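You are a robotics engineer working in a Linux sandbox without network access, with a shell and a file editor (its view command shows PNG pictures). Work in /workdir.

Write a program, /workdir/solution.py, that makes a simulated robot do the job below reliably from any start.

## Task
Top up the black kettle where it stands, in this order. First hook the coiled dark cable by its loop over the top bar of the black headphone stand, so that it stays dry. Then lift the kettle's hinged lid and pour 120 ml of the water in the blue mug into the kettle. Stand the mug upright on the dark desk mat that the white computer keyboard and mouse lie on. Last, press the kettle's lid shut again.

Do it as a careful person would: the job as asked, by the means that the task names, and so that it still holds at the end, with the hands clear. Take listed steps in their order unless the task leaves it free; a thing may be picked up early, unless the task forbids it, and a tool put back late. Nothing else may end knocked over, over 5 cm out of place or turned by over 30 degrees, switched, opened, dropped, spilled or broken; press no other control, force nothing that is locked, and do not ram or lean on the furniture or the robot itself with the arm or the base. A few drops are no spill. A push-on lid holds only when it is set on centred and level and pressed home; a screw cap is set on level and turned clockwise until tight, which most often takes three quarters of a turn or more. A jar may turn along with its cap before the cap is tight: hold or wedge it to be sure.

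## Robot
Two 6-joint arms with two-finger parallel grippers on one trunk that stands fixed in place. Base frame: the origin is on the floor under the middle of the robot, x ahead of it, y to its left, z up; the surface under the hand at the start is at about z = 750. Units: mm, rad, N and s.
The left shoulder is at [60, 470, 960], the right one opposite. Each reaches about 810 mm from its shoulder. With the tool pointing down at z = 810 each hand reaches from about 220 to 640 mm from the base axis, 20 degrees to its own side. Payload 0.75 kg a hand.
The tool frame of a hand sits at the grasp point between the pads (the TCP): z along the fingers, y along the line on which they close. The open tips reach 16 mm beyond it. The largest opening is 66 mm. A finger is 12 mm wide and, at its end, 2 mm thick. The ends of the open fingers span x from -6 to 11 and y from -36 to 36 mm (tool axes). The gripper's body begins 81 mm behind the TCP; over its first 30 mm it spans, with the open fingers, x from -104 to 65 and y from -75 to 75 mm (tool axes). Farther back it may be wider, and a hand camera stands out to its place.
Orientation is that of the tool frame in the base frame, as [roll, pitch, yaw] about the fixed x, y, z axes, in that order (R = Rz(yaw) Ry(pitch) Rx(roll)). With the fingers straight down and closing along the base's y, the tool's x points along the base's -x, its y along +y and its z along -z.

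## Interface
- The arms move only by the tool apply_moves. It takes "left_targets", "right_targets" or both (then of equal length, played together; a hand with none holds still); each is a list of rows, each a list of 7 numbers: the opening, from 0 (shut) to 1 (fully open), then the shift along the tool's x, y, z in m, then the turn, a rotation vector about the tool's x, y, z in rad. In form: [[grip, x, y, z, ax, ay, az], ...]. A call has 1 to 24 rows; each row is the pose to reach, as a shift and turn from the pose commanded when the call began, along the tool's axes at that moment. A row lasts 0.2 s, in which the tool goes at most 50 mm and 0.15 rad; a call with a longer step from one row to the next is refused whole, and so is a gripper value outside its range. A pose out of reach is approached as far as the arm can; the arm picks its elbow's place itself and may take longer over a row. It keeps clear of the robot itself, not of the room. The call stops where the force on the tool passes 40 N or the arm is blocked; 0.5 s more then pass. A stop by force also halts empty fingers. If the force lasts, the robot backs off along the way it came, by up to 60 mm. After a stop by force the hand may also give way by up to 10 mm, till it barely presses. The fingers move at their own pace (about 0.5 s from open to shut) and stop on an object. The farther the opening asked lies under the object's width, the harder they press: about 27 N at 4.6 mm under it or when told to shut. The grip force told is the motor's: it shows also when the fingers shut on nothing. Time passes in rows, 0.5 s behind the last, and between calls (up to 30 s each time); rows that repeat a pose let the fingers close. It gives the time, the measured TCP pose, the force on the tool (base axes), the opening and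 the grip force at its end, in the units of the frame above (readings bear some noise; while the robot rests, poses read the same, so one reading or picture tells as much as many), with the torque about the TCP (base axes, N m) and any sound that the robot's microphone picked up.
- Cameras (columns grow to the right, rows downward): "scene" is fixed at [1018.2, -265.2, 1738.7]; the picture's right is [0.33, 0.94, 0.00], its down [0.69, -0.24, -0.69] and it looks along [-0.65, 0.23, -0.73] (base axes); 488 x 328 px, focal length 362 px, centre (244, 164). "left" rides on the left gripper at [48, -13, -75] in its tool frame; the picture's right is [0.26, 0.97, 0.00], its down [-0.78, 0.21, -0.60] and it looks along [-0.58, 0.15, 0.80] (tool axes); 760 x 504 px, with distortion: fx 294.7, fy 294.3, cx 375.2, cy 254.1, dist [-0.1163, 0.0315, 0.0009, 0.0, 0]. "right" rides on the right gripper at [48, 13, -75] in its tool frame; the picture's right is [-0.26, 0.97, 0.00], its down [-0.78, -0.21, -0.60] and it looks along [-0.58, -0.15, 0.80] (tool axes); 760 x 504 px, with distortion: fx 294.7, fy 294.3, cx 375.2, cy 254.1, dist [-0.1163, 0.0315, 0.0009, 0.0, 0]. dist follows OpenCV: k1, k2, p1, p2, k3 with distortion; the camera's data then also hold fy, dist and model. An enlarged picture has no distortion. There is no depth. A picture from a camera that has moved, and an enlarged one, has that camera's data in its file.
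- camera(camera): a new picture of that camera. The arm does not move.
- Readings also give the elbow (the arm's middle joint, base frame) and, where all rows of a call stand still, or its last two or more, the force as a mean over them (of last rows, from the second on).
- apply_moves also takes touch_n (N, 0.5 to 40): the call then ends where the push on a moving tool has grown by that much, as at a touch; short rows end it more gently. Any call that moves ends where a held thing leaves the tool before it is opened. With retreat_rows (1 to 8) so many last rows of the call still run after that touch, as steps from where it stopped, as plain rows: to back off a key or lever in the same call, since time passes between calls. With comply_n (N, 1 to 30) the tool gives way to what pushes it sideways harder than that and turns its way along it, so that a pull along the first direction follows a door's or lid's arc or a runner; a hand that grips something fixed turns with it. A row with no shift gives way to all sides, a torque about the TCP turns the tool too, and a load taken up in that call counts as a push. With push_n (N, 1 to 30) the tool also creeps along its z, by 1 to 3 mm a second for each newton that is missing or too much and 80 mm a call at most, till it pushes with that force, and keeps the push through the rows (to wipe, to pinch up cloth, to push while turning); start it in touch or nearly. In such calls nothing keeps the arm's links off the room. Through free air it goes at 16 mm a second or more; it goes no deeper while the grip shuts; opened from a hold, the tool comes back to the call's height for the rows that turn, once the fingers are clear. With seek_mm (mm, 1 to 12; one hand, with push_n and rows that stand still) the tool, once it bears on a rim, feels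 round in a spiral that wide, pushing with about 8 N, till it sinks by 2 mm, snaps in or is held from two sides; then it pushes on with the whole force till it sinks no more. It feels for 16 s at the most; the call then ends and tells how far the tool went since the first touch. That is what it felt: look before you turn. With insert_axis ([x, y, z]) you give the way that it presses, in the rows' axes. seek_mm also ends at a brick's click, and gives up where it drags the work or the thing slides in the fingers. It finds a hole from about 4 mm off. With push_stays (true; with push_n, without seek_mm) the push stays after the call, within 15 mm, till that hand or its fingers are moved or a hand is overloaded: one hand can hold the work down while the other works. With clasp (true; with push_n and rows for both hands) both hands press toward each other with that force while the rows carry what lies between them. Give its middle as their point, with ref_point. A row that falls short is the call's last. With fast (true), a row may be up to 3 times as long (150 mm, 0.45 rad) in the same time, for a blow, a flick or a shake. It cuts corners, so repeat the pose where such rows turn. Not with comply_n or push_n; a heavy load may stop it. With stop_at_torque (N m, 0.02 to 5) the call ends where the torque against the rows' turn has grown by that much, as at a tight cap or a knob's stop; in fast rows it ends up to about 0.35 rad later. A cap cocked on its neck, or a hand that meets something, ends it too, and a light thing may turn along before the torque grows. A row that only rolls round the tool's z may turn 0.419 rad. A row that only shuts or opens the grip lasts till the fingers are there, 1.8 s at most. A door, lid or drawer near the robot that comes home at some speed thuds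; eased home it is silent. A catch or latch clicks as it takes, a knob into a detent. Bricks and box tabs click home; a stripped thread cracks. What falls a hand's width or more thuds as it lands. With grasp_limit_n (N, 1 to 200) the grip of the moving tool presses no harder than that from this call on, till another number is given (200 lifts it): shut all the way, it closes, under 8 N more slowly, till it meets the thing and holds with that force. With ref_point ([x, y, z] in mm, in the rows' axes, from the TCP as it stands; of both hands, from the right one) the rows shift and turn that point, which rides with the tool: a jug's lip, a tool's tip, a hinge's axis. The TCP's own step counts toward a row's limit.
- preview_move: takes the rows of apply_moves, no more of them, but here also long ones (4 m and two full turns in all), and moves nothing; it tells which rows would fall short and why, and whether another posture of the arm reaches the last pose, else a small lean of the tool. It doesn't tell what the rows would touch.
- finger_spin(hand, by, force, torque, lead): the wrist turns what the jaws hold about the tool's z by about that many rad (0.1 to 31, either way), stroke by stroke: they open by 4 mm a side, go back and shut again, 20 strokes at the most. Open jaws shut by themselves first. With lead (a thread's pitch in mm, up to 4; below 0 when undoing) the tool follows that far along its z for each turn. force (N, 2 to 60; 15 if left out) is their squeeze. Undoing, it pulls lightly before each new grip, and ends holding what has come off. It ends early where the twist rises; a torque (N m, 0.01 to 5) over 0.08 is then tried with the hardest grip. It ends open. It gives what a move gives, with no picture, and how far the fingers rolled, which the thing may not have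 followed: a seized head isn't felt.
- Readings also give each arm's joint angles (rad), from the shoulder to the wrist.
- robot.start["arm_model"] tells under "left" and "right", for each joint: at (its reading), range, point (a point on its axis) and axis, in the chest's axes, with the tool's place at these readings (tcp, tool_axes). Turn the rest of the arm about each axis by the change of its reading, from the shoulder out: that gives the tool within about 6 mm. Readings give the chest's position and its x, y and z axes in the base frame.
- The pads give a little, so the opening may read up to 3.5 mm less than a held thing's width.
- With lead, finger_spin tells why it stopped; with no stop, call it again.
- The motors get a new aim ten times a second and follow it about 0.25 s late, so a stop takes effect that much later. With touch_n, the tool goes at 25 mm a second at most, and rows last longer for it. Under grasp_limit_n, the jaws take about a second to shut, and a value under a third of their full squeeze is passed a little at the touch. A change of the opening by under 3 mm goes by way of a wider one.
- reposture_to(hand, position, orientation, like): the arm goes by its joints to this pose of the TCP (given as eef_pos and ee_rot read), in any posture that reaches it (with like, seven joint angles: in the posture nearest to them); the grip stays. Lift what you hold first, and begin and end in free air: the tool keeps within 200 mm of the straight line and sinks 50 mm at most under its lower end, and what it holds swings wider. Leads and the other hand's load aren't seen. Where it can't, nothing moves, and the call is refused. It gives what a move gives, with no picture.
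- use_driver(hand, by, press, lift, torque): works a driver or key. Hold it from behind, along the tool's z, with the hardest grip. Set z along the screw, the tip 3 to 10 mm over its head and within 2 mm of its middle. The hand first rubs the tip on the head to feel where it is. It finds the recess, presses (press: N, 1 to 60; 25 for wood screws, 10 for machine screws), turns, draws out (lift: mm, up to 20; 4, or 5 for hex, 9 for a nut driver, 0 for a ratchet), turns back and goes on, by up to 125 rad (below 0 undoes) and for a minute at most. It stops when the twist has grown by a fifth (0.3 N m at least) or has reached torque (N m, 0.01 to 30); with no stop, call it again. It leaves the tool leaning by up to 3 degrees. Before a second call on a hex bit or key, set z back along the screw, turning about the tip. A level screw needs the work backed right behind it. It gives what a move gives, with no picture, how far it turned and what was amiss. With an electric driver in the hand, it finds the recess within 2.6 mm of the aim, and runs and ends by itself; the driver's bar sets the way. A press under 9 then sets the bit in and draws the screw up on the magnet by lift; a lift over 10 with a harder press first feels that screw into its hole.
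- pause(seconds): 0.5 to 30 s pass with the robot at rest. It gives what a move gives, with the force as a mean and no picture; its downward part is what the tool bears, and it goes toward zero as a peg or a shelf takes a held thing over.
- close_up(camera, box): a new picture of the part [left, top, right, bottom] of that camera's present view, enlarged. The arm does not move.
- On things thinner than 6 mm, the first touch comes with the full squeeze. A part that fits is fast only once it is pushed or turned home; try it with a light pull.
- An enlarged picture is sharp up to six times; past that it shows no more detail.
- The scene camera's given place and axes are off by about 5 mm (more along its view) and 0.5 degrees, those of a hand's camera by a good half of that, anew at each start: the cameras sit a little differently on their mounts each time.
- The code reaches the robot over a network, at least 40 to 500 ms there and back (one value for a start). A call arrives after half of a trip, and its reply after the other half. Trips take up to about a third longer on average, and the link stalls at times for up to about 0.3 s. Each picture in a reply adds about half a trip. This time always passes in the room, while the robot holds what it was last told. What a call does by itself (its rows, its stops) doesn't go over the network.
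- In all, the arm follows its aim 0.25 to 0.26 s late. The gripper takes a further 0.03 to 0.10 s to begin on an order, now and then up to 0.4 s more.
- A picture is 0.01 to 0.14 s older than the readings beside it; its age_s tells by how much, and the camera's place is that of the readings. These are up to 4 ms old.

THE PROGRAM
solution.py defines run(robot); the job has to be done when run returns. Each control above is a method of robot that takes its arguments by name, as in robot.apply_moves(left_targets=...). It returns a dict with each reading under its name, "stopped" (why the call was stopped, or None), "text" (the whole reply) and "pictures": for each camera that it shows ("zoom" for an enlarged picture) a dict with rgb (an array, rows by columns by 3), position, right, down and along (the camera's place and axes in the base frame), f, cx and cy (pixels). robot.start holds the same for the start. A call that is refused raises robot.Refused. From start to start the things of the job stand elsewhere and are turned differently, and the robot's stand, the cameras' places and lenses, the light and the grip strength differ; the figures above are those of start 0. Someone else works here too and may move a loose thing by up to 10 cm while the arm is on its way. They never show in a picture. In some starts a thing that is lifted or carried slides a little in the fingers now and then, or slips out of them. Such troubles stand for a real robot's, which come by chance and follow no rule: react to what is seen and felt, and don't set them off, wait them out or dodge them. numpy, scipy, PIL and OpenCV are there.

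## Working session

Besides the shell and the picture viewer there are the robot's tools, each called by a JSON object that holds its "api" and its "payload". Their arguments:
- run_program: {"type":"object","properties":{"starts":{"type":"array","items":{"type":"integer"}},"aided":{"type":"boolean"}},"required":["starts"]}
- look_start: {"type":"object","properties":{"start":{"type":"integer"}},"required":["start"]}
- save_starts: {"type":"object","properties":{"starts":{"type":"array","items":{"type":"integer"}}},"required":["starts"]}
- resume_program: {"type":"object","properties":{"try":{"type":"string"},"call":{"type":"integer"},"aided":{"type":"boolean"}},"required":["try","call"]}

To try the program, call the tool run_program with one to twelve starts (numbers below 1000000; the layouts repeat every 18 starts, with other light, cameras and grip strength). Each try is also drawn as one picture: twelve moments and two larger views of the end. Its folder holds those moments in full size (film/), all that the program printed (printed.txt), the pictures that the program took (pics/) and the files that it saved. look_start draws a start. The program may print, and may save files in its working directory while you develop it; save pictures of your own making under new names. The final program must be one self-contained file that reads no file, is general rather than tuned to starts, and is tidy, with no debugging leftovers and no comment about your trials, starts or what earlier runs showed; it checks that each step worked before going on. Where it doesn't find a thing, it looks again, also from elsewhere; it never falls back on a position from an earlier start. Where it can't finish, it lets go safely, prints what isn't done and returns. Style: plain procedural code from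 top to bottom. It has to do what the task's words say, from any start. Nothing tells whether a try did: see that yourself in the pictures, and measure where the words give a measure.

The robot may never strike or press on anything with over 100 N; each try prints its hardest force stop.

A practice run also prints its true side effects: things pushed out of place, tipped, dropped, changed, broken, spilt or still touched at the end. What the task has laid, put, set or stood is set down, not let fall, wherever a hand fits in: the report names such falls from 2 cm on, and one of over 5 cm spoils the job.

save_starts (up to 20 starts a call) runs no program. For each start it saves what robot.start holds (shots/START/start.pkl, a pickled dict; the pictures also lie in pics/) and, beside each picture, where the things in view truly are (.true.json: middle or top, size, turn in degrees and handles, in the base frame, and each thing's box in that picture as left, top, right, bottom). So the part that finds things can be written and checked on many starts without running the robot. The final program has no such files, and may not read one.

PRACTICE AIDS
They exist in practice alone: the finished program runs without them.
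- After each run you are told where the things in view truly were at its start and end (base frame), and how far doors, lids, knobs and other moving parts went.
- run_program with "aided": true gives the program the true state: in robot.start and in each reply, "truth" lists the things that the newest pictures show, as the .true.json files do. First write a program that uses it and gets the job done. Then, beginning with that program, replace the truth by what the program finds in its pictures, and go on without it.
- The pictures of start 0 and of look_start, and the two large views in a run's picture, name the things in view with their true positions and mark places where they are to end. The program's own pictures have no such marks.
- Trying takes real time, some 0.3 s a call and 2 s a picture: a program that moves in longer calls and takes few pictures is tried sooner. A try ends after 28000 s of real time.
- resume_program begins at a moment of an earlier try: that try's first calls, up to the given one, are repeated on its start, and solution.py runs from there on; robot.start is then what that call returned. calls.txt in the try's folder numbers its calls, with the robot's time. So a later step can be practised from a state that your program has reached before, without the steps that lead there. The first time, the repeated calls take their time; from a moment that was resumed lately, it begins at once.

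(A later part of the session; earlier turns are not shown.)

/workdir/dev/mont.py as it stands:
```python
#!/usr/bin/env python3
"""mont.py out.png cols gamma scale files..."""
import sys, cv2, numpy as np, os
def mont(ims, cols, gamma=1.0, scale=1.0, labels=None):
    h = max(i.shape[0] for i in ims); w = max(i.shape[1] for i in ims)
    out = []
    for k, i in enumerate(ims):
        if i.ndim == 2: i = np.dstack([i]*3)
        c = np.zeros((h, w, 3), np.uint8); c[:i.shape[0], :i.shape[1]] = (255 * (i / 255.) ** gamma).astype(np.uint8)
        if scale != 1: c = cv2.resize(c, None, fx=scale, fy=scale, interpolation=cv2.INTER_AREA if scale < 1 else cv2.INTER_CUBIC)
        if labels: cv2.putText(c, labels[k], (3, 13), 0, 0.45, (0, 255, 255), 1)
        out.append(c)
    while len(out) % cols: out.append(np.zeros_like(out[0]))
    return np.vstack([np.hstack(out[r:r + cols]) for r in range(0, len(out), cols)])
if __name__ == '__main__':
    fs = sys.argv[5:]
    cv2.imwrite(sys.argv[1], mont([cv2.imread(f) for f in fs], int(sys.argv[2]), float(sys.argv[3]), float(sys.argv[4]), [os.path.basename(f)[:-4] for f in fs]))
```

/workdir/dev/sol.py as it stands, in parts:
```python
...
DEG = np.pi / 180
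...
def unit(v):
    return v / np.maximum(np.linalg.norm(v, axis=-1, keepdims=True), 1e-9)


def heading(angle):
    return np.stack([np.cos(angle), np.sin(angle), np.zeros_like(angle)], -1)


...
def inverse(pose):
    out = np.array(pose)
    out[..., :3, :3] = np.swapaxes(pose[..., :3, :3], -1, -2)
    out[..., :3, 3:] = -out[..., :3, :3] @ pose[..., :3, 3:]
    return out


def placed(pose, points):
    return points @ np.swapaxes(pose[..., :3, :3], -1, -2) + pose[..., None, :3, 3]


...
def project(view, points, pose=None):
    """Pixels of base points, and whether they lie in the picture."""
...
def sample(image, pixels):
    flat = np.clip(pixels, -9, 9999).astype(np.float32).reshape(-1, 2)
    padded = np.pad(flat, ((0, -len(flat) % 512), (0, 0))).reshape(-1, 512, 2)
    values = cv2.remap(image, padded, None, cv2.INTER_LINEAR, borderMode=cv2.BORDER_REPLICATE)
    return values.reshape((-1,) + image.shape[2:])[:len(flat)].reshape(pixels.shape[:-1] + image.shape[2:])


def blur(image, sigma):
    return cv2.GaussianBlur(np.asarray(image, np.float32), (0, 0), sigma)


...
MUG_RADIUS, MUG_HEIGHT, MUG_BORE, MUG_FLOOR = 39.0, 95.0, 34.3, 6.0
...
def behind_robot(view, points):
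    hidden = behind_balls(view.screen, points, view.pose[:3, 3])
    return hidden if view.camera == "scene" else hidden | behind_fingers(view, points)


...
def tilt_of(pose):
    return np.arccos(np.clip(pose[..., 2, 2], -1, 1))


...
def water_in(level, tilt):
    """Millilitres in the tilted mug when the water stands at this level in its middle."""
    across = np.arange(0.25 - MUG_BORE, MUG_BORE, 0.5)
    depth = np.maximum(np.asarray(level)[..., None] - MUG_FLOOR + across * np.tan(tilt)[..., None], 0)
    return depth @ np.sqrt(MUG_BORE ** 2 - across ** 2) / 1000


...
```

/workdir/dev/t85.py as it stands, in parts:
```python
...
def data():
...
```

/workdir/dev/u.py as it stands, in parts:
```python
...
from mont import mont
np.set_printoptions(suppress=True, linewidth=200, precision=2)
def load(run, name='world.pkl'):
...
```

View /workdir/pics/m.png

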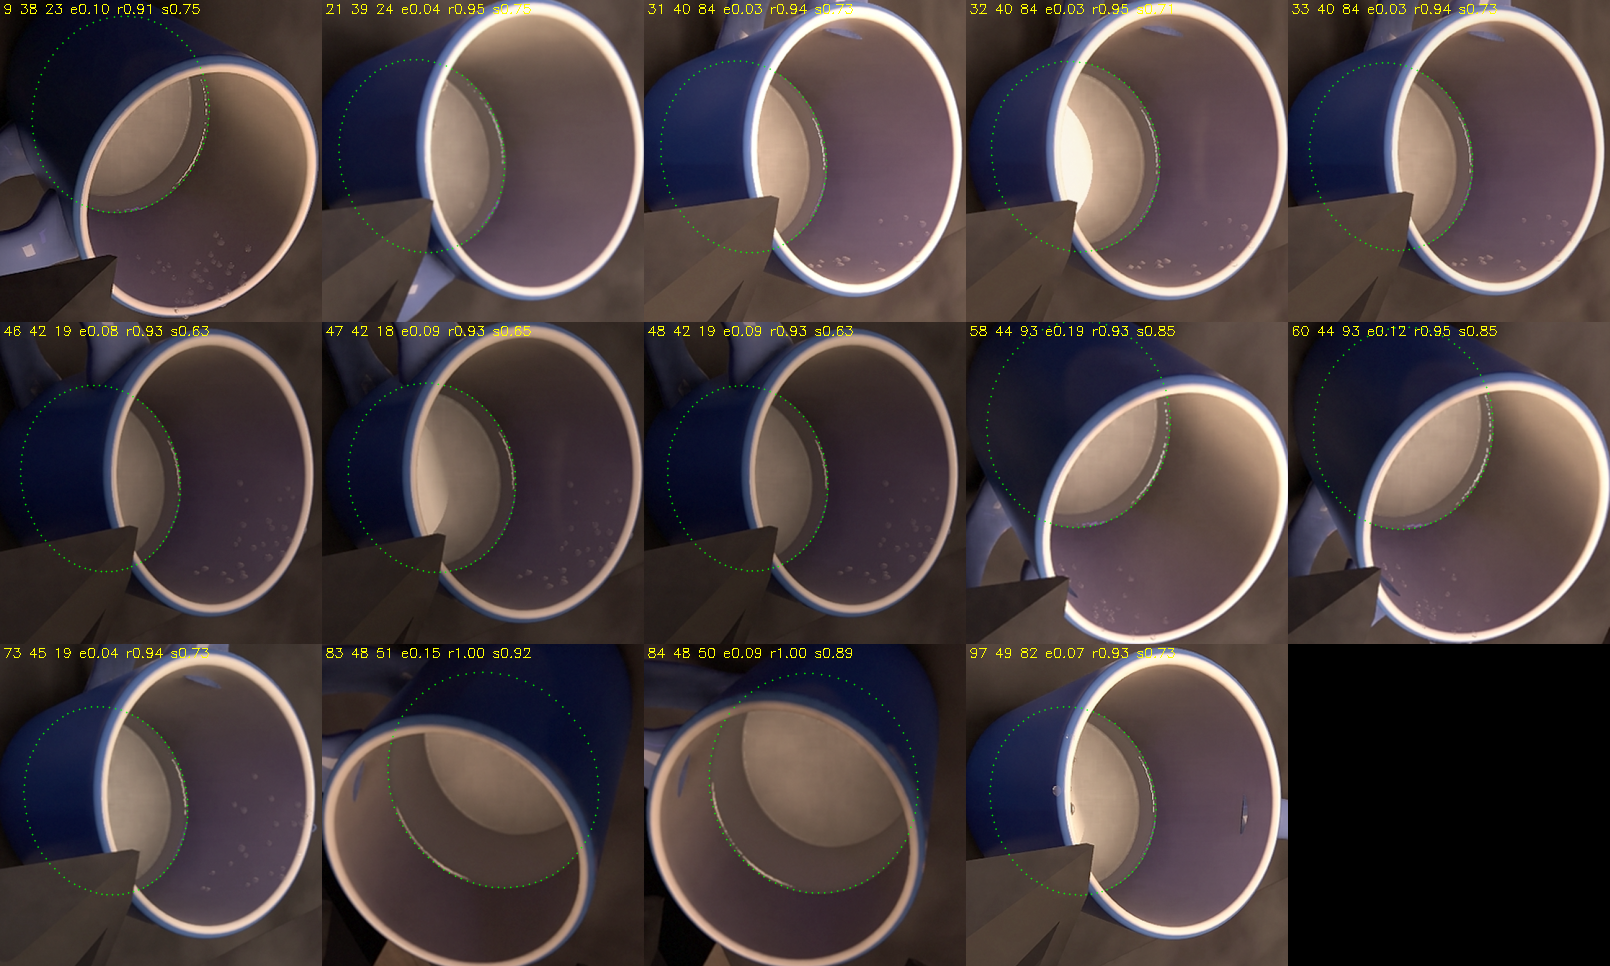

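```bash
cd /workdir/dev; cat > t87.py <<'E'
from t85 import *
def profile(view, mug, weights, clip=0.06, step=3):
    heights = np.arange(13, 80, 0.25)
    wall = MUG_BORE * heading(np.arange(0, 360, 2) * DEG) + heights[:, None, None] * Z
    eye = placed(inverse(mug), view.pose[None, :3, 3])[0]
    mouth = wall + (MUG_HEIGHT - wall[..., 2:]) / (eye[2] - wall[..., 2:]) * (eye - wall)
    points = placed(mug, wall.reshape(-1, 3)); pixels, seen = project(view, points)
    facing = -(unit(eye - wall) * unit(wall * [1, 1, 0])).sum(-1)
    shown = (seen & ~behind_robot(view, points)).reshape(wall.shape[:2]) & (np.hypot(mouth[..., 0], mouth[..., 1]) < MUG_BORE - 2) & (facing > 0.3)
    green = (sample(np.log(blur(view.rgb, 0.8) + 5), pixels) @ weights).reshape(shown.shape)
    both = shown[:-2 * step] & shown[2 * step:]
    change = np.clip(green[:-2 * step] - green[2 * step:], -clip, clip) * both
    return heights[step:-step], change.sum(1) / (both.sum(1) + 10)
if __name__ == '__main__':
  D = []
  for run, true, v, mug, rim, share in data():
    eye = placed(inverse(mug), v.pose[None, :3, 3])[0]; el = np.degrees(np.arctan2(eye[2] - 95, np.hypot(*eye[:2])))
    if 45 < el < 62 and tilt_of(mug) < 0.1: D.append((true, v, mug))
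  for weights in ([-1, 1, 0], [-1, .5, .5], [-.5, 1, -.5], [-.75, 1, -.25], [0, 1, -1]):
   for step in (3, 6):
    E, P, S2 = [], [], []
    for true, v, mug in D:
        z, p = profile(v, mug, np.array(weights, float), step=step); k = p.argmax()
        E.append(water_in(z[k], 0.0) - true); P.append(p[k]); S2.append(p[np.abs(z - z[k]) > 4].max() / p[k])
    E = np.array(E); T = np.array([d[0] for d in D]); ok = np.abs(E) < 6
    print(weights, step, 'bad', (~ok).sum(), len(E), 'full %.1f±%.1f low %.1f±%.1f' % (E[ok & (T == 180)].mean(), E[ok & (T == 180)].std(), E[ok & (T < 180)].mean(), E[ok & (T < 180)].std()), 'peak', np.percentile(P, [0, 10, 50]).round(3), 'second', np.percentile(S2, [50, 90, 100]).round(2))
E
python3 - <<'E'
E
sed -i 's/precision=2/precision=3/' u.py; python3 t87.py
```

```text
[-1, 1, 0] 3 bad 0 80 full 0.5±0.9 low 0.8±1.2 peak [0.03  0.035 0.045] second [0.27 0.49 0.56]
[-1, 1, 0] 6 bad 0 80 full 0.7±1.5 low 0.8±0.9 peak [0.045 0.048 0.052] second [0.28 0.53 0.63]
[-1, 0.5, 0.5] 3 bad 2 80 full 0.6±1.2 low 0.5±1.2 peak [0.002 0.022 0.049] second [0.33 0.68 0.88]
[-1, 0.5, 0.5] 6 bad 3 80 full 0.2±2.0 low 0.6±1.6 peak [0.003 0.025 0.053] second [0.3  0.79 0.97]
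[-0.5, 1, -0.5] 3 bad 21 80 full -0.1±1.6 low 1.3±1.9 peak [0.002 0.003 0.015] second [0.43 0.92 1.  ]
[-0.5, 1, -0.5] 6 bad 12 80 full 0.1±1.6 low 0.7±2.0 peak [0.002 0.004 0.022] second [0.44 0.8  0.99]
[-0.75, 1, -0.25] 3 bad 0 80 full 0.0±0.8 low 0.6±1.6 peak [0.014 0.021 0.033] second [0.23 0.42 0.49]
[-0.75, 1, -0.25] 6 bad 0 80 full 0.5±1.0 low 0.6±1.3 peak [0.024 0.031 0.046] second [0.19 0.45 0.62]
[0, 1, -1] 3 bad 63 80 full 0.5±1.5 low 0.7±2.5 peak [0.006 0.009 0.016] second [0.5 0.9 1. ]
[0, 1, -1] 6 bad 68 80 full 2.7±0.9 low 1.0±2.1 peak [0.005 0.01  0.018] second [0.55 0.89 0.99]
```

```bash
cd /workdir/dev; wc -l p[0-9]_*.py; cat build.sh go.sh; cat t87.py
```

```text
  249 p1_arm.py
  277 p2_calib.py
  429 p3_things.py
  208 p4_plan.py
  134 p5_look.py
  158 p6_cable.py
  117 p7_lid.py
  352 p8_mug.py
   32 p9_run.py
 1956 total
#!/bin/bash
# build.sh [experiment.py] : solution.py = parts (+ recorder + experiment)
cd /workdir/dev
cat p[0-9]_*.py > sol.py
if [ -n "$1" ]; then cat sol.py rec.py "$1" > ../solution.py; else cp sol.py ../solution.py; fi
python3 -m py_compile ../solution.py && wc -l ../solution.py
#!/bin/bash
# go.sh "steps" [resume pickle] [extra file]
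cd /workdir/dev
( cat e6.py; echo "STEPS = '$1'.split()"; if [ -n "$2" ]; then echo "RESUME = '$(ls /workdir/runs/$2)'"; else echo "RESUME = None"; fi; [ -n "$3" ] && cat $3 ) > e_now.py
./build.sh e_now.py
from t85 import *
def profile(view, mug, weights, clip=0.06, step=3):
    heights = np.arange(13, 80, 0.25)
    wall = MUG_BORE * heading(np.arange(0, 360, 2) * DEG) + heights[:, None, None] * Z
    eye = placed(inverse(mug), view.pose[None, :3, 3])[0]
    mouth = wall + (MUG_HEIGHT - wall[..., 2:]) / (eye[2] - wall[..., 2:]) * (eye - wall)
    points = placed(mug, wall.reshape(-1, 3)); pixels, seen = project(view, points)
    facing = -(unit(eye - wall) * unit(wall * [1, 1, 0])).sum(-1)
    shown = (seen & ~behind_robot(view, points)).reshape(wall.shape[:2]) & (np.hypot(mouth[..., 0], mouth[..., 1]) < MUG_BORE - 2) & (facing > 0.3)
    green = (sample(np.log(blur(view.rgb, 0.8) + 5), pixels) @ weights).reshape(shown.shape)
    both = shown[:-2 * step] & shown[2 * step:]
    change = np.clip(green[:-2 * step] - green[2 * step:], -clip, clip) * both
    return heights[step:-step], change.sum(1) / (both.sum(1) + 10)
if __name__ == '__main__':
  D = []
  for run, true, v, mug, rim, share in data():
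    eye = placed(inverse(mug), v.pose[None, :3, 3])[0]; el = np.degrees(np.arctan2(eye[2] - 95, np.hypot(*eye[:2])))
    if 45 < el < 62 and tilt_of(mug) < 0.1: D.append((true, v, mug))
  for weights in ([-1, 1, 0], [-1, .5, .5], [-.5, 1, -.5], [-.75, 1, -.25], [0, 1, -1]):
   for step in (3, 6):
    E, P, S2 = [], [], []
    for true, v, mug in D:
        z, p = profile(v, mug, np.array(weights, float), step=step); k = p.argmax()
        E.append(water_in(z[k], 0.0) - true); P.append(p[k]); S2.append(p[np.abs(z - z[k]) > 4].max() / p[k])
    E = np.array(E); T = np.array([d[0] for d in D]); ok = np.abs(E) < 6
    print(weights, step, 'bad', (~ok).sum(), len(E), 'full %.1f±%.1f low %.1f±%.1f' % (E[ok & (T == 180)].mean(), E[ok & (T == 180)].std(), E[ok & (T < 180)].mean(), E[ok & (T < 180)].std()), 'peak', np.percentile(P, [0, 10, 50]).round(3), 'second', np.percentile(S2, [50, 90, 100]).round(2))
```

```bash
cd /workdir/dev; cat p1_arm.py p2_calib.py
```

```text
"""Hook the cable on the stand, open the kettle, pour 120 ml, stand the mug on the mat, shut the lid.

The arms are first calibrated against the scene camera on the pattern of the desk. The things are
found by fitting their outlines to the pictures, and every move is planned clear of them.
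Units: mm, rad, ml. Poses are 4 x 4 matrices; most functions take whole arrays of them.
"""
from itertools import product
from types import SimpleNamespace

import cv2
import numpy as np
from scipy import ndimage
from scipy.spatial.transform import Rotation

HANDS = ("left", "right")
X, Y, Z = np.eye(3)
DEG = np.pi / 180
DESK = 750.0


# ---------------------------------------------------------------- geometry

def unit(v):
    return v / np.maximum(np.linalg.norm(v, axis=-1, keepdims=True), 1e-9)


def heading(angle):
    return np.stack([np.cos(angle), np.sin(angle), np.zeros_like(angle)], -1)


def wrap(angle):
    return (angle + np.pi) % (2 * np.pi) - np.pi


def turn(axis, angle):
    """Pose that turns about an axis through the origin."""
    k = np.cross(np.eye(3), np.asarray(axis)[..., None, :])
    angle = np.asarray(angle, float)[..., None, None]
    rotation = np.eye(3) + np.sin(angle) * k + (1 - np.cos(angle)) * (k @ k)
    out = np.zeros(rotation.shape[:-2] + (4, 4))
    out[..., :3, :3], out[..., 3, 3] = rotation, 1
    return out


def shift(x, y=None, z=None):
    """Pose that shifts by a vector, or by three parts."""
    v = np.asarray(x, float) if y is None else np.stack(np.broadcast_arrays(x, y, z), -1)
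    out = np.tile(np.eye(4), v.shape[:-1] + (1, 1))
    out[..., :3, 3] = v
    return out


def twist(x):
    """Pose from a rotation vector and a shift."""
    return shift(x[3:]) @ turn(unit(x[:3]), np.linalg.norm(x[:3]))


def inverse(pose):
    out = np.array(pose)
    out[..., :3, :3] = np.swapaxes(pose[..., :3, :3], -1, -2)
    out[..., :3, 3:] = -out[..., :3, :3] @ pose[..., :3, 3:]
    return out


def placed(pose, points):
    return points @ np.swapaxes(pose[..., :3, :3], -1, -2) + pose[..., None, :3, 3]


def gap(a, b):
    """Distance and angle between poses."""
    cosine = ((a[..., :3, :3] * b[..., :3, :3]).sum((-1, -2)) - 1) / 2
    return np.linalg.norm(a[..., :3, 3] - b[..., :3, 3], axis=-1), np.arccos(np.clip(cosine, -1, 1))


def between(a, b, count):
    """Poses along the straight way from a to b."""
    s = np.linspace(0, 1, count)
    spin = Rotation.from_matrix(a[:3, :3].T @ b[:3, :3]).as_rotvec()
    return shift(np.outer(s, b[:3, 3] - a[:3, 3])) @ a @ turn(unit(spin), s * np.linalg.norm(spin))


def least_squares(errors, start, spread, outlier, rounds=5):
    """Robust Gauss-Newton fit that keeps the unknowns within about `spread` of zero."""
    x, spread = np.array(start, float), np.asarray(spread, float)
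    for _ in range(rounds):
        e = errors(x)
        slope = np.column_stack([errors(x + 1e-3 * step) - e for step in np.diag(spread)]) * 1e3
        weighted = slope.T / (1 + (e / outlier) ** 2)
        x -= spread * np.linalg.solve(weighted @ slope + np.eye(len(x)), weighted @ e + x / spread)
    return x


# ---------------------------------------------------------------- arms

JOINTS = [0, 1, 3, 4, 5, 6]
PLAY = np.array([0.22, 0.95, 0.45, 0.18, 0.2, 0.32]) * DEG   # half the lag that friction leaves in a joint
DROOP = np.array([0, 0.2, 0.09, 0.7, 0.5, 0]) * DEG          # sag for each N m of the arm's own weight
FULL_OPEN = 66.0


def make_arm(start, hand):
    model = start["arm_model"][hand]
    points, ranges = np.array(model["point"]), np.array(model["range"])[JOINTS]
    upper = points[3] - points[1]
    outward = np.cross(model["axis"][1], Z)
    return SimpleNamespace(
        hand=hand, side=np.sign(model["axis"][0][2]), low=ranges[:, 0], high=ranges[:, 1],
        shoulder=np.round(start["chest position"]) + points[1], upper=np.linalg.norm(upper),
        crank=np.arctan2(upper @ outward, upper[2]) - model["at"][1],
        fore=np.linalg.norm(points[5] - points[3]), reach=np.linalg.norm(model["tcp"] - points[5]),
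        offsets=np.zeros(6), mount=np.eye(4), order=None, lean=np.zeros(6), bias=np.zeros(6),
        opening=FULL_OPEN, load=None)


def links(arm, q):
    """Frames at the shoulder, the elbow and the wrist, and the tool's pose."""
    q = np.moveaxis(q, -1, 0)
    shoulder = shift(arm.shoulder) @ turn(Z, arm.side * q[0]) @ turn(Y, q[1] + arm.crank)
    elbow = shoulder @ shift(0, 0, arm.upper) @ turn(Y, q[2] - arm.crank)
    wrist = elbow @ shift(0, 0, arm.fore) @ turn(Z, arm.side * q[3]) @ turn(Y, q[4])
    return shoulder, elbow, wrist, wrist @ shift(0, 0, arm.reach) @ turn(Z, arm.side * q[5])


def tool_at(arm, q):
    return links(arm, q)[3]


def joints_for(arm, pose):
    """Joint angles for tool poses, and how far each keeps from any limit (below 0: out of reach)."""
    wrist = pose[..., :3, 3] - arm.reach * pose[..., :3, 2] - arm.shoulder
    swing = np.arctan2(wrist[..., 1], wrist[..., 0])
    out = np.hypot(wrist[..., 0], wrist[..., 1])
    cosine = ((wrist ** 2).sum(-1) - arm.upper ** 2 - arm.fore ** 2) / (2 * arm.upper * arm.fore)
    bend = np.arccos(np.clip(cosine, -1, 1))
    rise = np.arctan2(out, wrist[..., 2]) - np.arctan2(arm.fore * np.sin(bend), arm.upper + arm.fore * np.cos(bend))
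    r = inverse(turn(Z, swing) @ turn(Y, rise + bend)) @ pose
    q = np.stack([arm.side * swing, rise - arm.crank, bend + arm.crank,
                  arm.side * np.arctan2(r[..., 1, 2], r[..., 0, 2]), np.arccos(np.clip(r[..., 2, 2], -1, 1)),
                  arm.side * np.arctan2(r[..., 2, 1], -r[..., 2, 0])], -1)
    return q, joint_room(arm, q)


def joint_room(arm, q):
    """Least angle left to a joint's end, to a stretched elbow or to a straight wrist."""
    ends = np.minimum(q - arm.low, arm.high - q).min(-1) - 4 * DEG
    return np.minimum.reduce([ends, (q[..., 2] - arm.crank - 40 * DEG) / 1.2, q[..., 4] - 14 * DEG,
                              100 * DEG - np.abs(q[..., 0])])


def droop(arm, q):
    shoulder, elbow, wrist, _ = links(arm, q)
    s, e, w = (frame[..., :3, 3] / 1000 for frame in (shoulder, elbow, wrist))
    hand = w + 0.07 * wrist[..., :3, 2]
    at_wrist = np.cross(hand - w, -8.8 * Z)
    at_elbow = np.cross(hand - e, -8.8 * Z) + np.cross((w - e) / 2, -6.9 * Z)
    at_shoulder = at_elbow + np.cross(e - s, -19.6 * Z)
    pairs = [(at_shoulder, Z), (at_shoulder, shoulder[..., :3, 1]), (at_elbow, shoulder[..., :3, 1]),
             (at_wrist, arm.side * elbow[..., :3, 2]), (at_wrist, wrist[..., :3, 1]), (at_wrist, wrist[..., :3, 2])]
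    return DROOP * np.stack([(torque * axis).sum(-1) for torque, axis in pairs], -1)


def note(w, reply):
    """Keeps the newest readings."""
    for arm in w.arms.values():
        if arm.hand + "_eef_pos" not in reply:
            continue
        arm.read = shift(reply[arm.hand + "_eef_pos"])
        arm.read[:3, :3] = Rotation.from_euler("xyz", reply[arm.hand + "_ee_rot"]).as_matrix()
        arm.motors = np.array(reply[arm.hand + "_joint angles"])[JOINTS]
        arm.width = reply[arm.hand + "_width"]
    return reply


def joints_now(arm):
    return arm.motors + arm.offsets


def true_tool(arm, motors, read, offsets):
    return tool_at(arm, motors + offsets) @ inverse(tool_at(arm, motors)) @ read


def tool_now(arm):
    return true_tool(arm, arm.motors, arm.read, arm.offsets)


def anchor(w, arm):
    """Orders the arm to where it is, so that the pose that rows count from is known."""
    arm.order = arm.motors - droop(arm, arm.motors) - arm.bias
    arm.lean = np.zeros(6)
    pose = tool_at(arm, arm.order)
    note(w, w.robot.reposture_to(hand=arm.hand, position=pose[:3, 3].tolist(),
                                 orientation=Rotation.from_matrix(pose[:3, :3]).as_euler("xyz").tolist(),
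                                 like=np.insert(arm.order, 2, 0).tolist()))


def send(w, arm, orders, **options):
    """Plays motor angles as rows; tells why they were stopped, if they were."""
    way = [arm.order]
    for q in orders:
        poses = tool_at(arm, np.linspace(way[-1], q, 9))
        far, turned = gap(poses[:-1], poses[1:])
        way.extend(np.linspace(way[-1], q, int(8 * max(far.max() / 46, turned.max() / 0.14)) + 2)[1:])
    for first in range(1, len(way), 24):
        steps = inverse(tool_at(arm, arm.order)) @ tool_at(arm, np.array(way[first:first + 24]))
        rows = np.column_stack([np.full(len(steps), arm.opening / FULL_OPEN), steps[:, :3, 3] / 1000,
                                Rotation.from_matrix(steps[:, :3, :3]).as_rotvec()])
        reply = note(w, w.robot.apply_moves(**{arm.hand + "_targets": rows.tolist()}, **options))
        arm.order = way[first + len(steps) - 1]
        if reply["stopped"]:
            anchor(w, arm)
            return reply["stopped"]
    return None


def play(w, arm, path, **options):
    """Goes to one joint goal a row, leading each joint by its friction and sag."""
    goals, orders = np.vstack([joints_now(arm), path]) - arm.offsets, []
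    for before, goal in zip(goals, goals[1:]):
        arm.lean = np.clip(arm.lean + (goal - before) / (0.15 * DEG), -1, 1)
        orders.append(goal - droop(arm, goal) - arm.bias + PLAY * arm.lean)
    return send(w, arm, orders, **options)


def follow(w, arm, path, pace=30.0, learn=True, **options):
    """Follows a dense joint path at up to `pace` mm a row; in free air it learns from where it comes to rest."""
    path = np.vstack([joints_now(arm), path])
    poses = tool_at(arm, path)
    far, turned = gap(poses[:-1], poses[1:])
    length = np.r_[0, np.cumsum(np.maximum.reduce([far, 250 * turned, 200 * np.abs(np.diff(path, axis=0)).max(1)]))]
    calls = int(length[-1] / (pace * 13)) + 1
    count = max(3, int(1.6 * length[-1] / calls / pace) + 1)
    progress = (1 - np.cos(np.pi * np.arange(1, count + 1) / count)) / 2
    for call in range(calls):
        goals = np.column_stack([np.interp((call + progress) * length[-1] / calls, length, column) for column in path.T])
        stopped = play(w, arm, goals, **options)
        if stopped:
            return stopped
        if learn:
            arm.bias += 0.7 * (joints_now(arm) - goals[-1]) * (np.abs(arm.lean) > 0.9)
    return None


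def grip(w, arm, opening, **options):
    """Moves the fingers alone and gives the width that they reach."""
    arm.opening = opening
    send(w, arm, [arm.order] * 3, **options)
    return arm.width


# ---------------------------------------------------------------- pictures

def take(w, camera, box=None):
    """A new view: the picture with its lens and the camera's true pose."""
    reply = w.robot.camera(camera=camera) if box is None else w.robot.close_up(camera=camera, box=box)
    picture = note(w, reply)["pictures"][camera if box is None else "zoom"]
    given = shift(picture["position"])
    given[:3, :3] = Rotation.from_matrix(np.column_stack([picture[k] for k in ("right", "down", "along")])).as_matrix()
    view = SimpleNamespace(camera=camera, rgb=picture["rgb"], given=given, f=picture["f"], cache={},
                           fy=picture.get("fy", picture["f"]), cx=picture["cx"] - 0.5, cy=picture["cy"] - 0.5,
                           dist=np.array(picture.get("dist", np.zeros(5))),
                           screen=np.vstack([in_the_way(arm, camera) for arm in w.arms.values()]))
    if camera != "scene":
        arm = w.arms[camera]
        view.motors, view.width = arm.motors, arm.width
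        view.on_tool = w.on_tool[camera]
    locate_view(w, view)
    return view


def locate_view(w, view):
    if view.camera == "scene":
        view.pose = view.given @ w.scene_error
    else:
        arm = w.arms[view.camera]
        view.tool = true_tool(arm, view.motors, view.given @ inverse(view.on_tool), arm.offsets)
        view.pose = view.tool @ view.on_tool @ arm.mount


def project(view, points, pose=None):
    """Pixels of base points, and whether they lie in the picture."""
    pose = view.pose if pose is None else pose
    local = (points - pose[:3, 3]) @ pose[:3, :3]
    depth = np.maximum(local[..., 2], 1.0)
    x, y = local[..., 0] / depth, local[..., 1] / depth
    if view.dist.any():
        k1, k2, p1, p2, k3 = view.dist
        r2 = x * x + y * y
        scale = 1 + r2 * (k1 + r2 * (k2 + r2 * k3))
        x, y = (x * scale + 2 * p1 * x * y + p2 * (r2 + 2 * x * x), y * scale + p1 * (r2 + 2 * y * y) + 2 * p2 * x * y)
    u, v = view.cx + view.f * x, view.cy + view.fy * y
    height, width = view.rgb.shape[:2]
    return np.stack([u, v], -1), (depth > 1) & (u >= 0) & (v >= 0) & (u <= width - 1) & (v <= height - 1)


def rays_of(view, pixels):
    """Directions of pixels in the camera's axes."""
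    lens = np.array([[view.f, 0, view.cx], [0, view.fy, view.cy], [0, 0, 1]])
    flat = cv2.undistortPointsIter(np.reshape(pixels, (-1, 1, 2)).astype(float), lens, view.dist, None, None,
                                   (cv2.TERM_CRITERIA_COUNT, 20, 0))[:, 0]
    return np.column_stack([flat, np.ones(len(flat))])


def on_level(pose, rays, height):
    """Where a camera's rays meet a level plane."""
    way = rays @ pose[:3, :3].T
    return pose[:3, 3] + way * ((height - pose[2, 3]) / way[:, 2])[:, None]


def sample(image, pixels):
    flat = np.clip(pixels, -9, 9999).astype(np.float32).reshape(-1, 2)
    padded = np.pad(flat, ((0, -len(flat) % 512), (0, 0))).reshape(-1, 512, 2)
    values = cv2.remap(image, padded, None, cv2.INTER_LINEAR, borderMode=cv2.BORDER_REPLICATE)
    return values.reshape((-1,) + image.shape[2:])[:len(flat)].reshape(pixels.shape[:-1] + image.shape[2:])


def blur(image, sigma):
    return cv2.GaussianBlur(np.asarray(image, np.float32), (0, 0), sigma)


def zoom_on(w, camera, centre, radius):
    """An enlarged view of a ball around a base point; None if the camera doesn't see it."""
    whole = SimpleNamespace(**vars(w.whole[camera]))
    if camera != "scene":
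        arm = w.arms[camera]
        whole.pose = tool_now(arm) @ w.on_tool[camera] @ arm.mount
    else:
        locate_view(w, whole)
    pixels, seen = project(whole, centre + radius * np.vstack([np.zeros(3), np.eye(3), -np.eye(3)]))
    if not seen[0]:
        return None
    size = np.array(whole.rgb.shape[1::-1], float)
    half = size / 2 * np.clip(np.abs(pixels - pixels[0]).max() * 2 / size[1], 1 / 6, 1)
    middle = np.clip(pixels[0], half, size - half)
    return take(w, camera, np.r_[middle - half, middle + half].tolist())


# ---------------------------------------------------------------- the desk as a map, and calibration

CELL = 2.0
PLAN = np.stack(np.meshgrid(np.arange(60, 1000, CELL), np.arange(-950, 950, CELL), [DESK], indexing="ij"), -1)[:, :, 0]
MAT_THICKNESS, MAT_DEPTH = 3.0, 320.0


def from_above(views, pose=None):
    """The views laid on the desk's plane, and where they cover it."""
    total, count = 0, 0
    for view in views:
        pixels, seen = project(view, PLAN, pose)
        total = total + sample(view.rgb, pixels) * seen[..., None].astype(np.float32)
        count = count + seen
    return total / np.maximum(count, 1)[..., None], count > 0


def cell_of(points):
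    return tuple(np.clip(np.round((points[..., k] - PLAN[0, 0, k]) / CELL).astype(int), 0, PLAN.shape[k] - 1) for k in (0, 1))


def band(image, known, fine, coarse):
    shade = np.log(image.mean(-1) + 3) * known
    return (blur(shade, fine) / (blur(known, fine) + 1e-6) - blur(shade, coarse) / (blur(known, coarse) + 1e-6)) * known


def leather(image, known):
    """The faint pattern of the desk's cover, blanked wherever something else shows."""
    other = (np.abs(band(image, known, 1, 3)) > 0.06) | (image.mean(-1) > 170) | ~known
    plain = ~ndimage.maximum_filter(other, 7)
    return np.clip(band(image, plain, 1, 6), -0.1, 0.1).astype(np.float32), plain


def match_patches(pattern, plain, chart, reach, least):
    """Desk points of a view's patches, where the map has them, and how alike they are."""
    half, found = 16, []
    edge = half + reach
    usable = (ndimage.uniform_filter(plain * 1.0, 2 * half) > 0.7) & (ndimage.uniform_filter(chart[1] * 1.0, 2 * half) > 0.3)
    for i, j in product(range(edge, pattern.shape[0] - edge, 12), range(edge, pattern.shape[1] - edge, 12)):
        patch = pattern[i - half:i + half + 1, j - half:j + half + 1]
        if not usable[i, j] or patch.std() < 0.006:
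            continue
        alike = cv2.matchTemplate(chart[0][i - edge:i + edge + 1, j - edge:j + edge + 1], patch, cv2.TM_CCORR_NORMED)
        _, best, _, (v, u) = cv2.minMaxLoc(alike)
        if best > least and min(u, v) > 0 and max(u, v) < 2 * reach:
            peak = [u + peak_offset(*alike[u - 1:u + 2, v]), v + peak_offset(*alike[u, v - 1:v + 2]), reach]
            found.append(np.r_[PLAN[i, j], PLAN[i, j] + CELL * (np.array(peak) - reach), best])
    found = np.reshape(found, (-1, 7))
    return found[:, :3], found[:, 3:6], found[:, 6]


def peak_offset(before, at, after):
    return 0.5 * (before - after) / np.minimum(before - 2 * at + after, -1e-9)


def agreeing(eye, seen, mapped, alike):
    """The largest set of matches that one small turn of the camera explains."""
    a, b = unit(seen - eye), unit(mapped - eye)
    best = np.zeros(len(a), bool)
    for pair in np.random.default_rng(0).integers(len(a), size=(200, 2)):
        if np.linalg.norm(a[pair[0]] - a[pair[1]]) > 0.05:
            spin = Rotation.align_vectors(b[pair], a[pair])[0]
            fits = np.linalg.norm(spin.apply(a) - b, axis=1) < 0.02
            if spin.magnitude() < 0.2 and alike[fits].sum() > alike[best].sum():
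                best = fits
    return best


def register(w, view, stages=((36, 0.5, 8), (8, 0.5, 3), (4, 0.6, 2))):
    """Matches a hand's view to the map: the camera's pose, its rays and their points on the map."""
    pose, x = view.pose, np.zeros(6)
    for reach, least, tolerance in stages:
        seen, mapped, alike = match_patches(*leather(*from_above([view], pose)), w.chart, reach, least)
        keep = agreeing(pose[:3, 3], seen, mapped, alike) if reach > 20 and len(seen) else alike > 0
        if keep.sum() < 10:
            return None
        rays, mapped = placed(inverse(pose), seen[keep]), mapped[keep]

        def errors(x):
            return (on_level(view.pose @ twist(x), rays, DESK) - mapped)[:, :2].ravel()
        for outlier in (20 * tolerance if reach > 20 else tolerance, tolerance / 2):
            x = least_squares(errors, x, [0.1] * 3 + [30] * 3, outlier, 4)
        pose = view.pose @ twist(x)
    good = np.linalg.norm(errors(x).reshape(-1, 2), axis=1) < tolerance
    return (pose, rays[good], mapped[good]) if good.sum() >= 40 and good.mean() > 0.5 else None


def surface_height(w, points):
    if w.mat is None:
        return np.full(len(points), DESK)
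    return DESK + MAT_THICKNESS * ((points - w.mat.edge) @ w.mat.inward > 0)


def calibrate(w):
    """Fits the joints' offsets and the three cameras' mounts to all matches; gives the misfit in mm."""
    spread = np.r_[[0.008] * 3, 4, 4, 7, np.tile(np.r_[np.array([0.5, 0.6, 0.6, 2.5, 2, 3]) * DEG, [0.005] * 3, 2.5, 2.5, 4], 2)]
    scene = w.whole["scene"].given
    sets = []
    for view, rays, mapped in w.matches:
        pick = np.linspace(0, len(rays) - 1, min(len(rays), 70)).astype(int)
        sets.append((view, rays[pick], placed(inverse(scene), mapped[pick]), surface_height(w, mapped[pick])))

    def adopt(x):
        w.scene_error = twist(x[:6])
        for arm, part in zip(w.arms.values(), x[6:].reshape(2, 12)):
            arm.offsets, arm.mount = part[:6].copy(), twist(part[6:])

    def errors(x):
        adopt(x)
        out = []
        for view, rays, scene_rays, height in sets:
            locate_view(w, view)
            out.append((on_level(view.pose, rays, height) - on_level(scene @ w.scene_error, scene_rays, height))[:, :2])
        return np.concatenate(out).ravel() / 4
    x = least_squares(errors, least_squares(errors, np.zeros(30), spread, 100, 2), spread, 0.7, 4)
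    misfit = 4 * np.median(np.abs(errors(x)))
    for view in w.views:
        locate_view(w, view)
    return misfit


def aimed(position, target, roll):
    """Tool poses at positions, pointing at targets; at roll 0 the camera is on the robot's side."""
    way = unit(np.asarray(target, float) - position)
    tilt = turn(unit(np.cross(-Z, way)), np.arccos(np.clip(-way[..., 2], -1, 1)))
    return shift(position) @ tilt @ turn(Z, roll) @ turn(Y, np.pi)


def joint_line(a, b):
    return np.linspace(a, b, int(np.abs(b - a).max() / (2 * DEG)) + 2)


def rest_joints(arm):
    """Folded over the robot's own base, out of the scene camera's way."""
    inward = arm.side * 55 * DEG
    spot = arm.shoulder + 200 * heading(inward) + 200 * Z
    return joints_for(arm, aimed(spot, spot - Z, inward))[0]


# Right hand's place (x, y, z), the desk point that it aims at (x, y) and its roll in degrees; the left is its mirror image.
SURVEY = [((300, -200, 1110), (340, -200), 20), ((420, -200, 1110), (400, 0), 110), ((330, -120, 1110), (520, 0), -20),
          ((440, -340, 1110), (360, -260), -90), ((400, -520, 1110), (400, -350), 80), ((290, -400, 1110), (480, -400), 0)]
SURVEY_MORE = [((420, -250, 1100), (420, -100), 60), ((350, -250, 1100), (300, -50), -40), ((450, -380, 1100), (480, -200), 120)]


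def survey(w):
    """Maps the desk with the scene camera, looks it over with both hands and calibrates them."""
    for arm in w.arms.values():
        anchor(w, arm)
        follow(w, arm, joint_line(joints_now(arm), rest_joints(arm)), 45)
    w.whole["scene"] = take(w, "scene")
    size = np.array(w.whole["scene"].rgb.shape[1::-1])
    pixels, seen = project(w.whole["scene"], PLAN[90:380:10, 125:-125:10])
    for corner in product(range(3), range(3)):
        low, high = np.array(corner) * size * 0.32, (np.array(corner) * 0.32 + 0.36) * size
        if (seen & (pixels > low).all(-1) & (pixels < high).all(-1)).sum() > 10:
            w.views.append(take(w, "scene", np.r_[low, high].tolist()))
    w.chart = leather(*from_above(w.views))
    for arm in w.arms.values():
        mirror, matched = np.array([1, arm.side, 1]), 0
        for number, (spot, target, roll) in enumerate(SURVEY + SURVEY_MORE):
            if number >= len(SURVEY) and matched >= 5:
                break
            goal = joints_for(arm, aimed(mirror * spot, mirror * (*target, DESK), arm.side * roll * DEG))[0]
            follow(w, arm, joint_line(joints_now(arm), goal), 45)
            view = w.whole[arm.hand] = take(w, arm.hand)
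            w.views.append(view)
            found = register(w, view)
            if found:
                w.matches.append((view, *found[1:]))
                matched += 1
        follow(w, arm, joint_line(joints_now(arm), rest_joints(arm)), 45)
        if matched < 3:
            raise RuntimeError(f"the {arm.hand} hand's pictures can't be matched to the desk")
    if calibrate(w) > 2.5:
        raise RuntimeError("the arms can't be calibrated")


def make_world(robot):
    w = SimpleNamespace(robot=robot, arms={hand: make_arm(robot.start, hand) for hand in HANDS}, scene_error=np.eye(4),
                        on_tool={}, whole={}, views=[], matches=[], chart=None, mat=None, things={}, lid=0.0)
    note(w, robot.start)
    for hand, arm in w.arms.items():
        picture = robot.start["pictures"][hand]
        given = shift(picture["position"])
        given[:3, :3] = Rotation.from_matrix(np.column_stack([picture[k] for k in ("right", "down", "along")])).as_matrix()
        w.on_tool[hand] = inverse(arm.read) @ given
    return w
```

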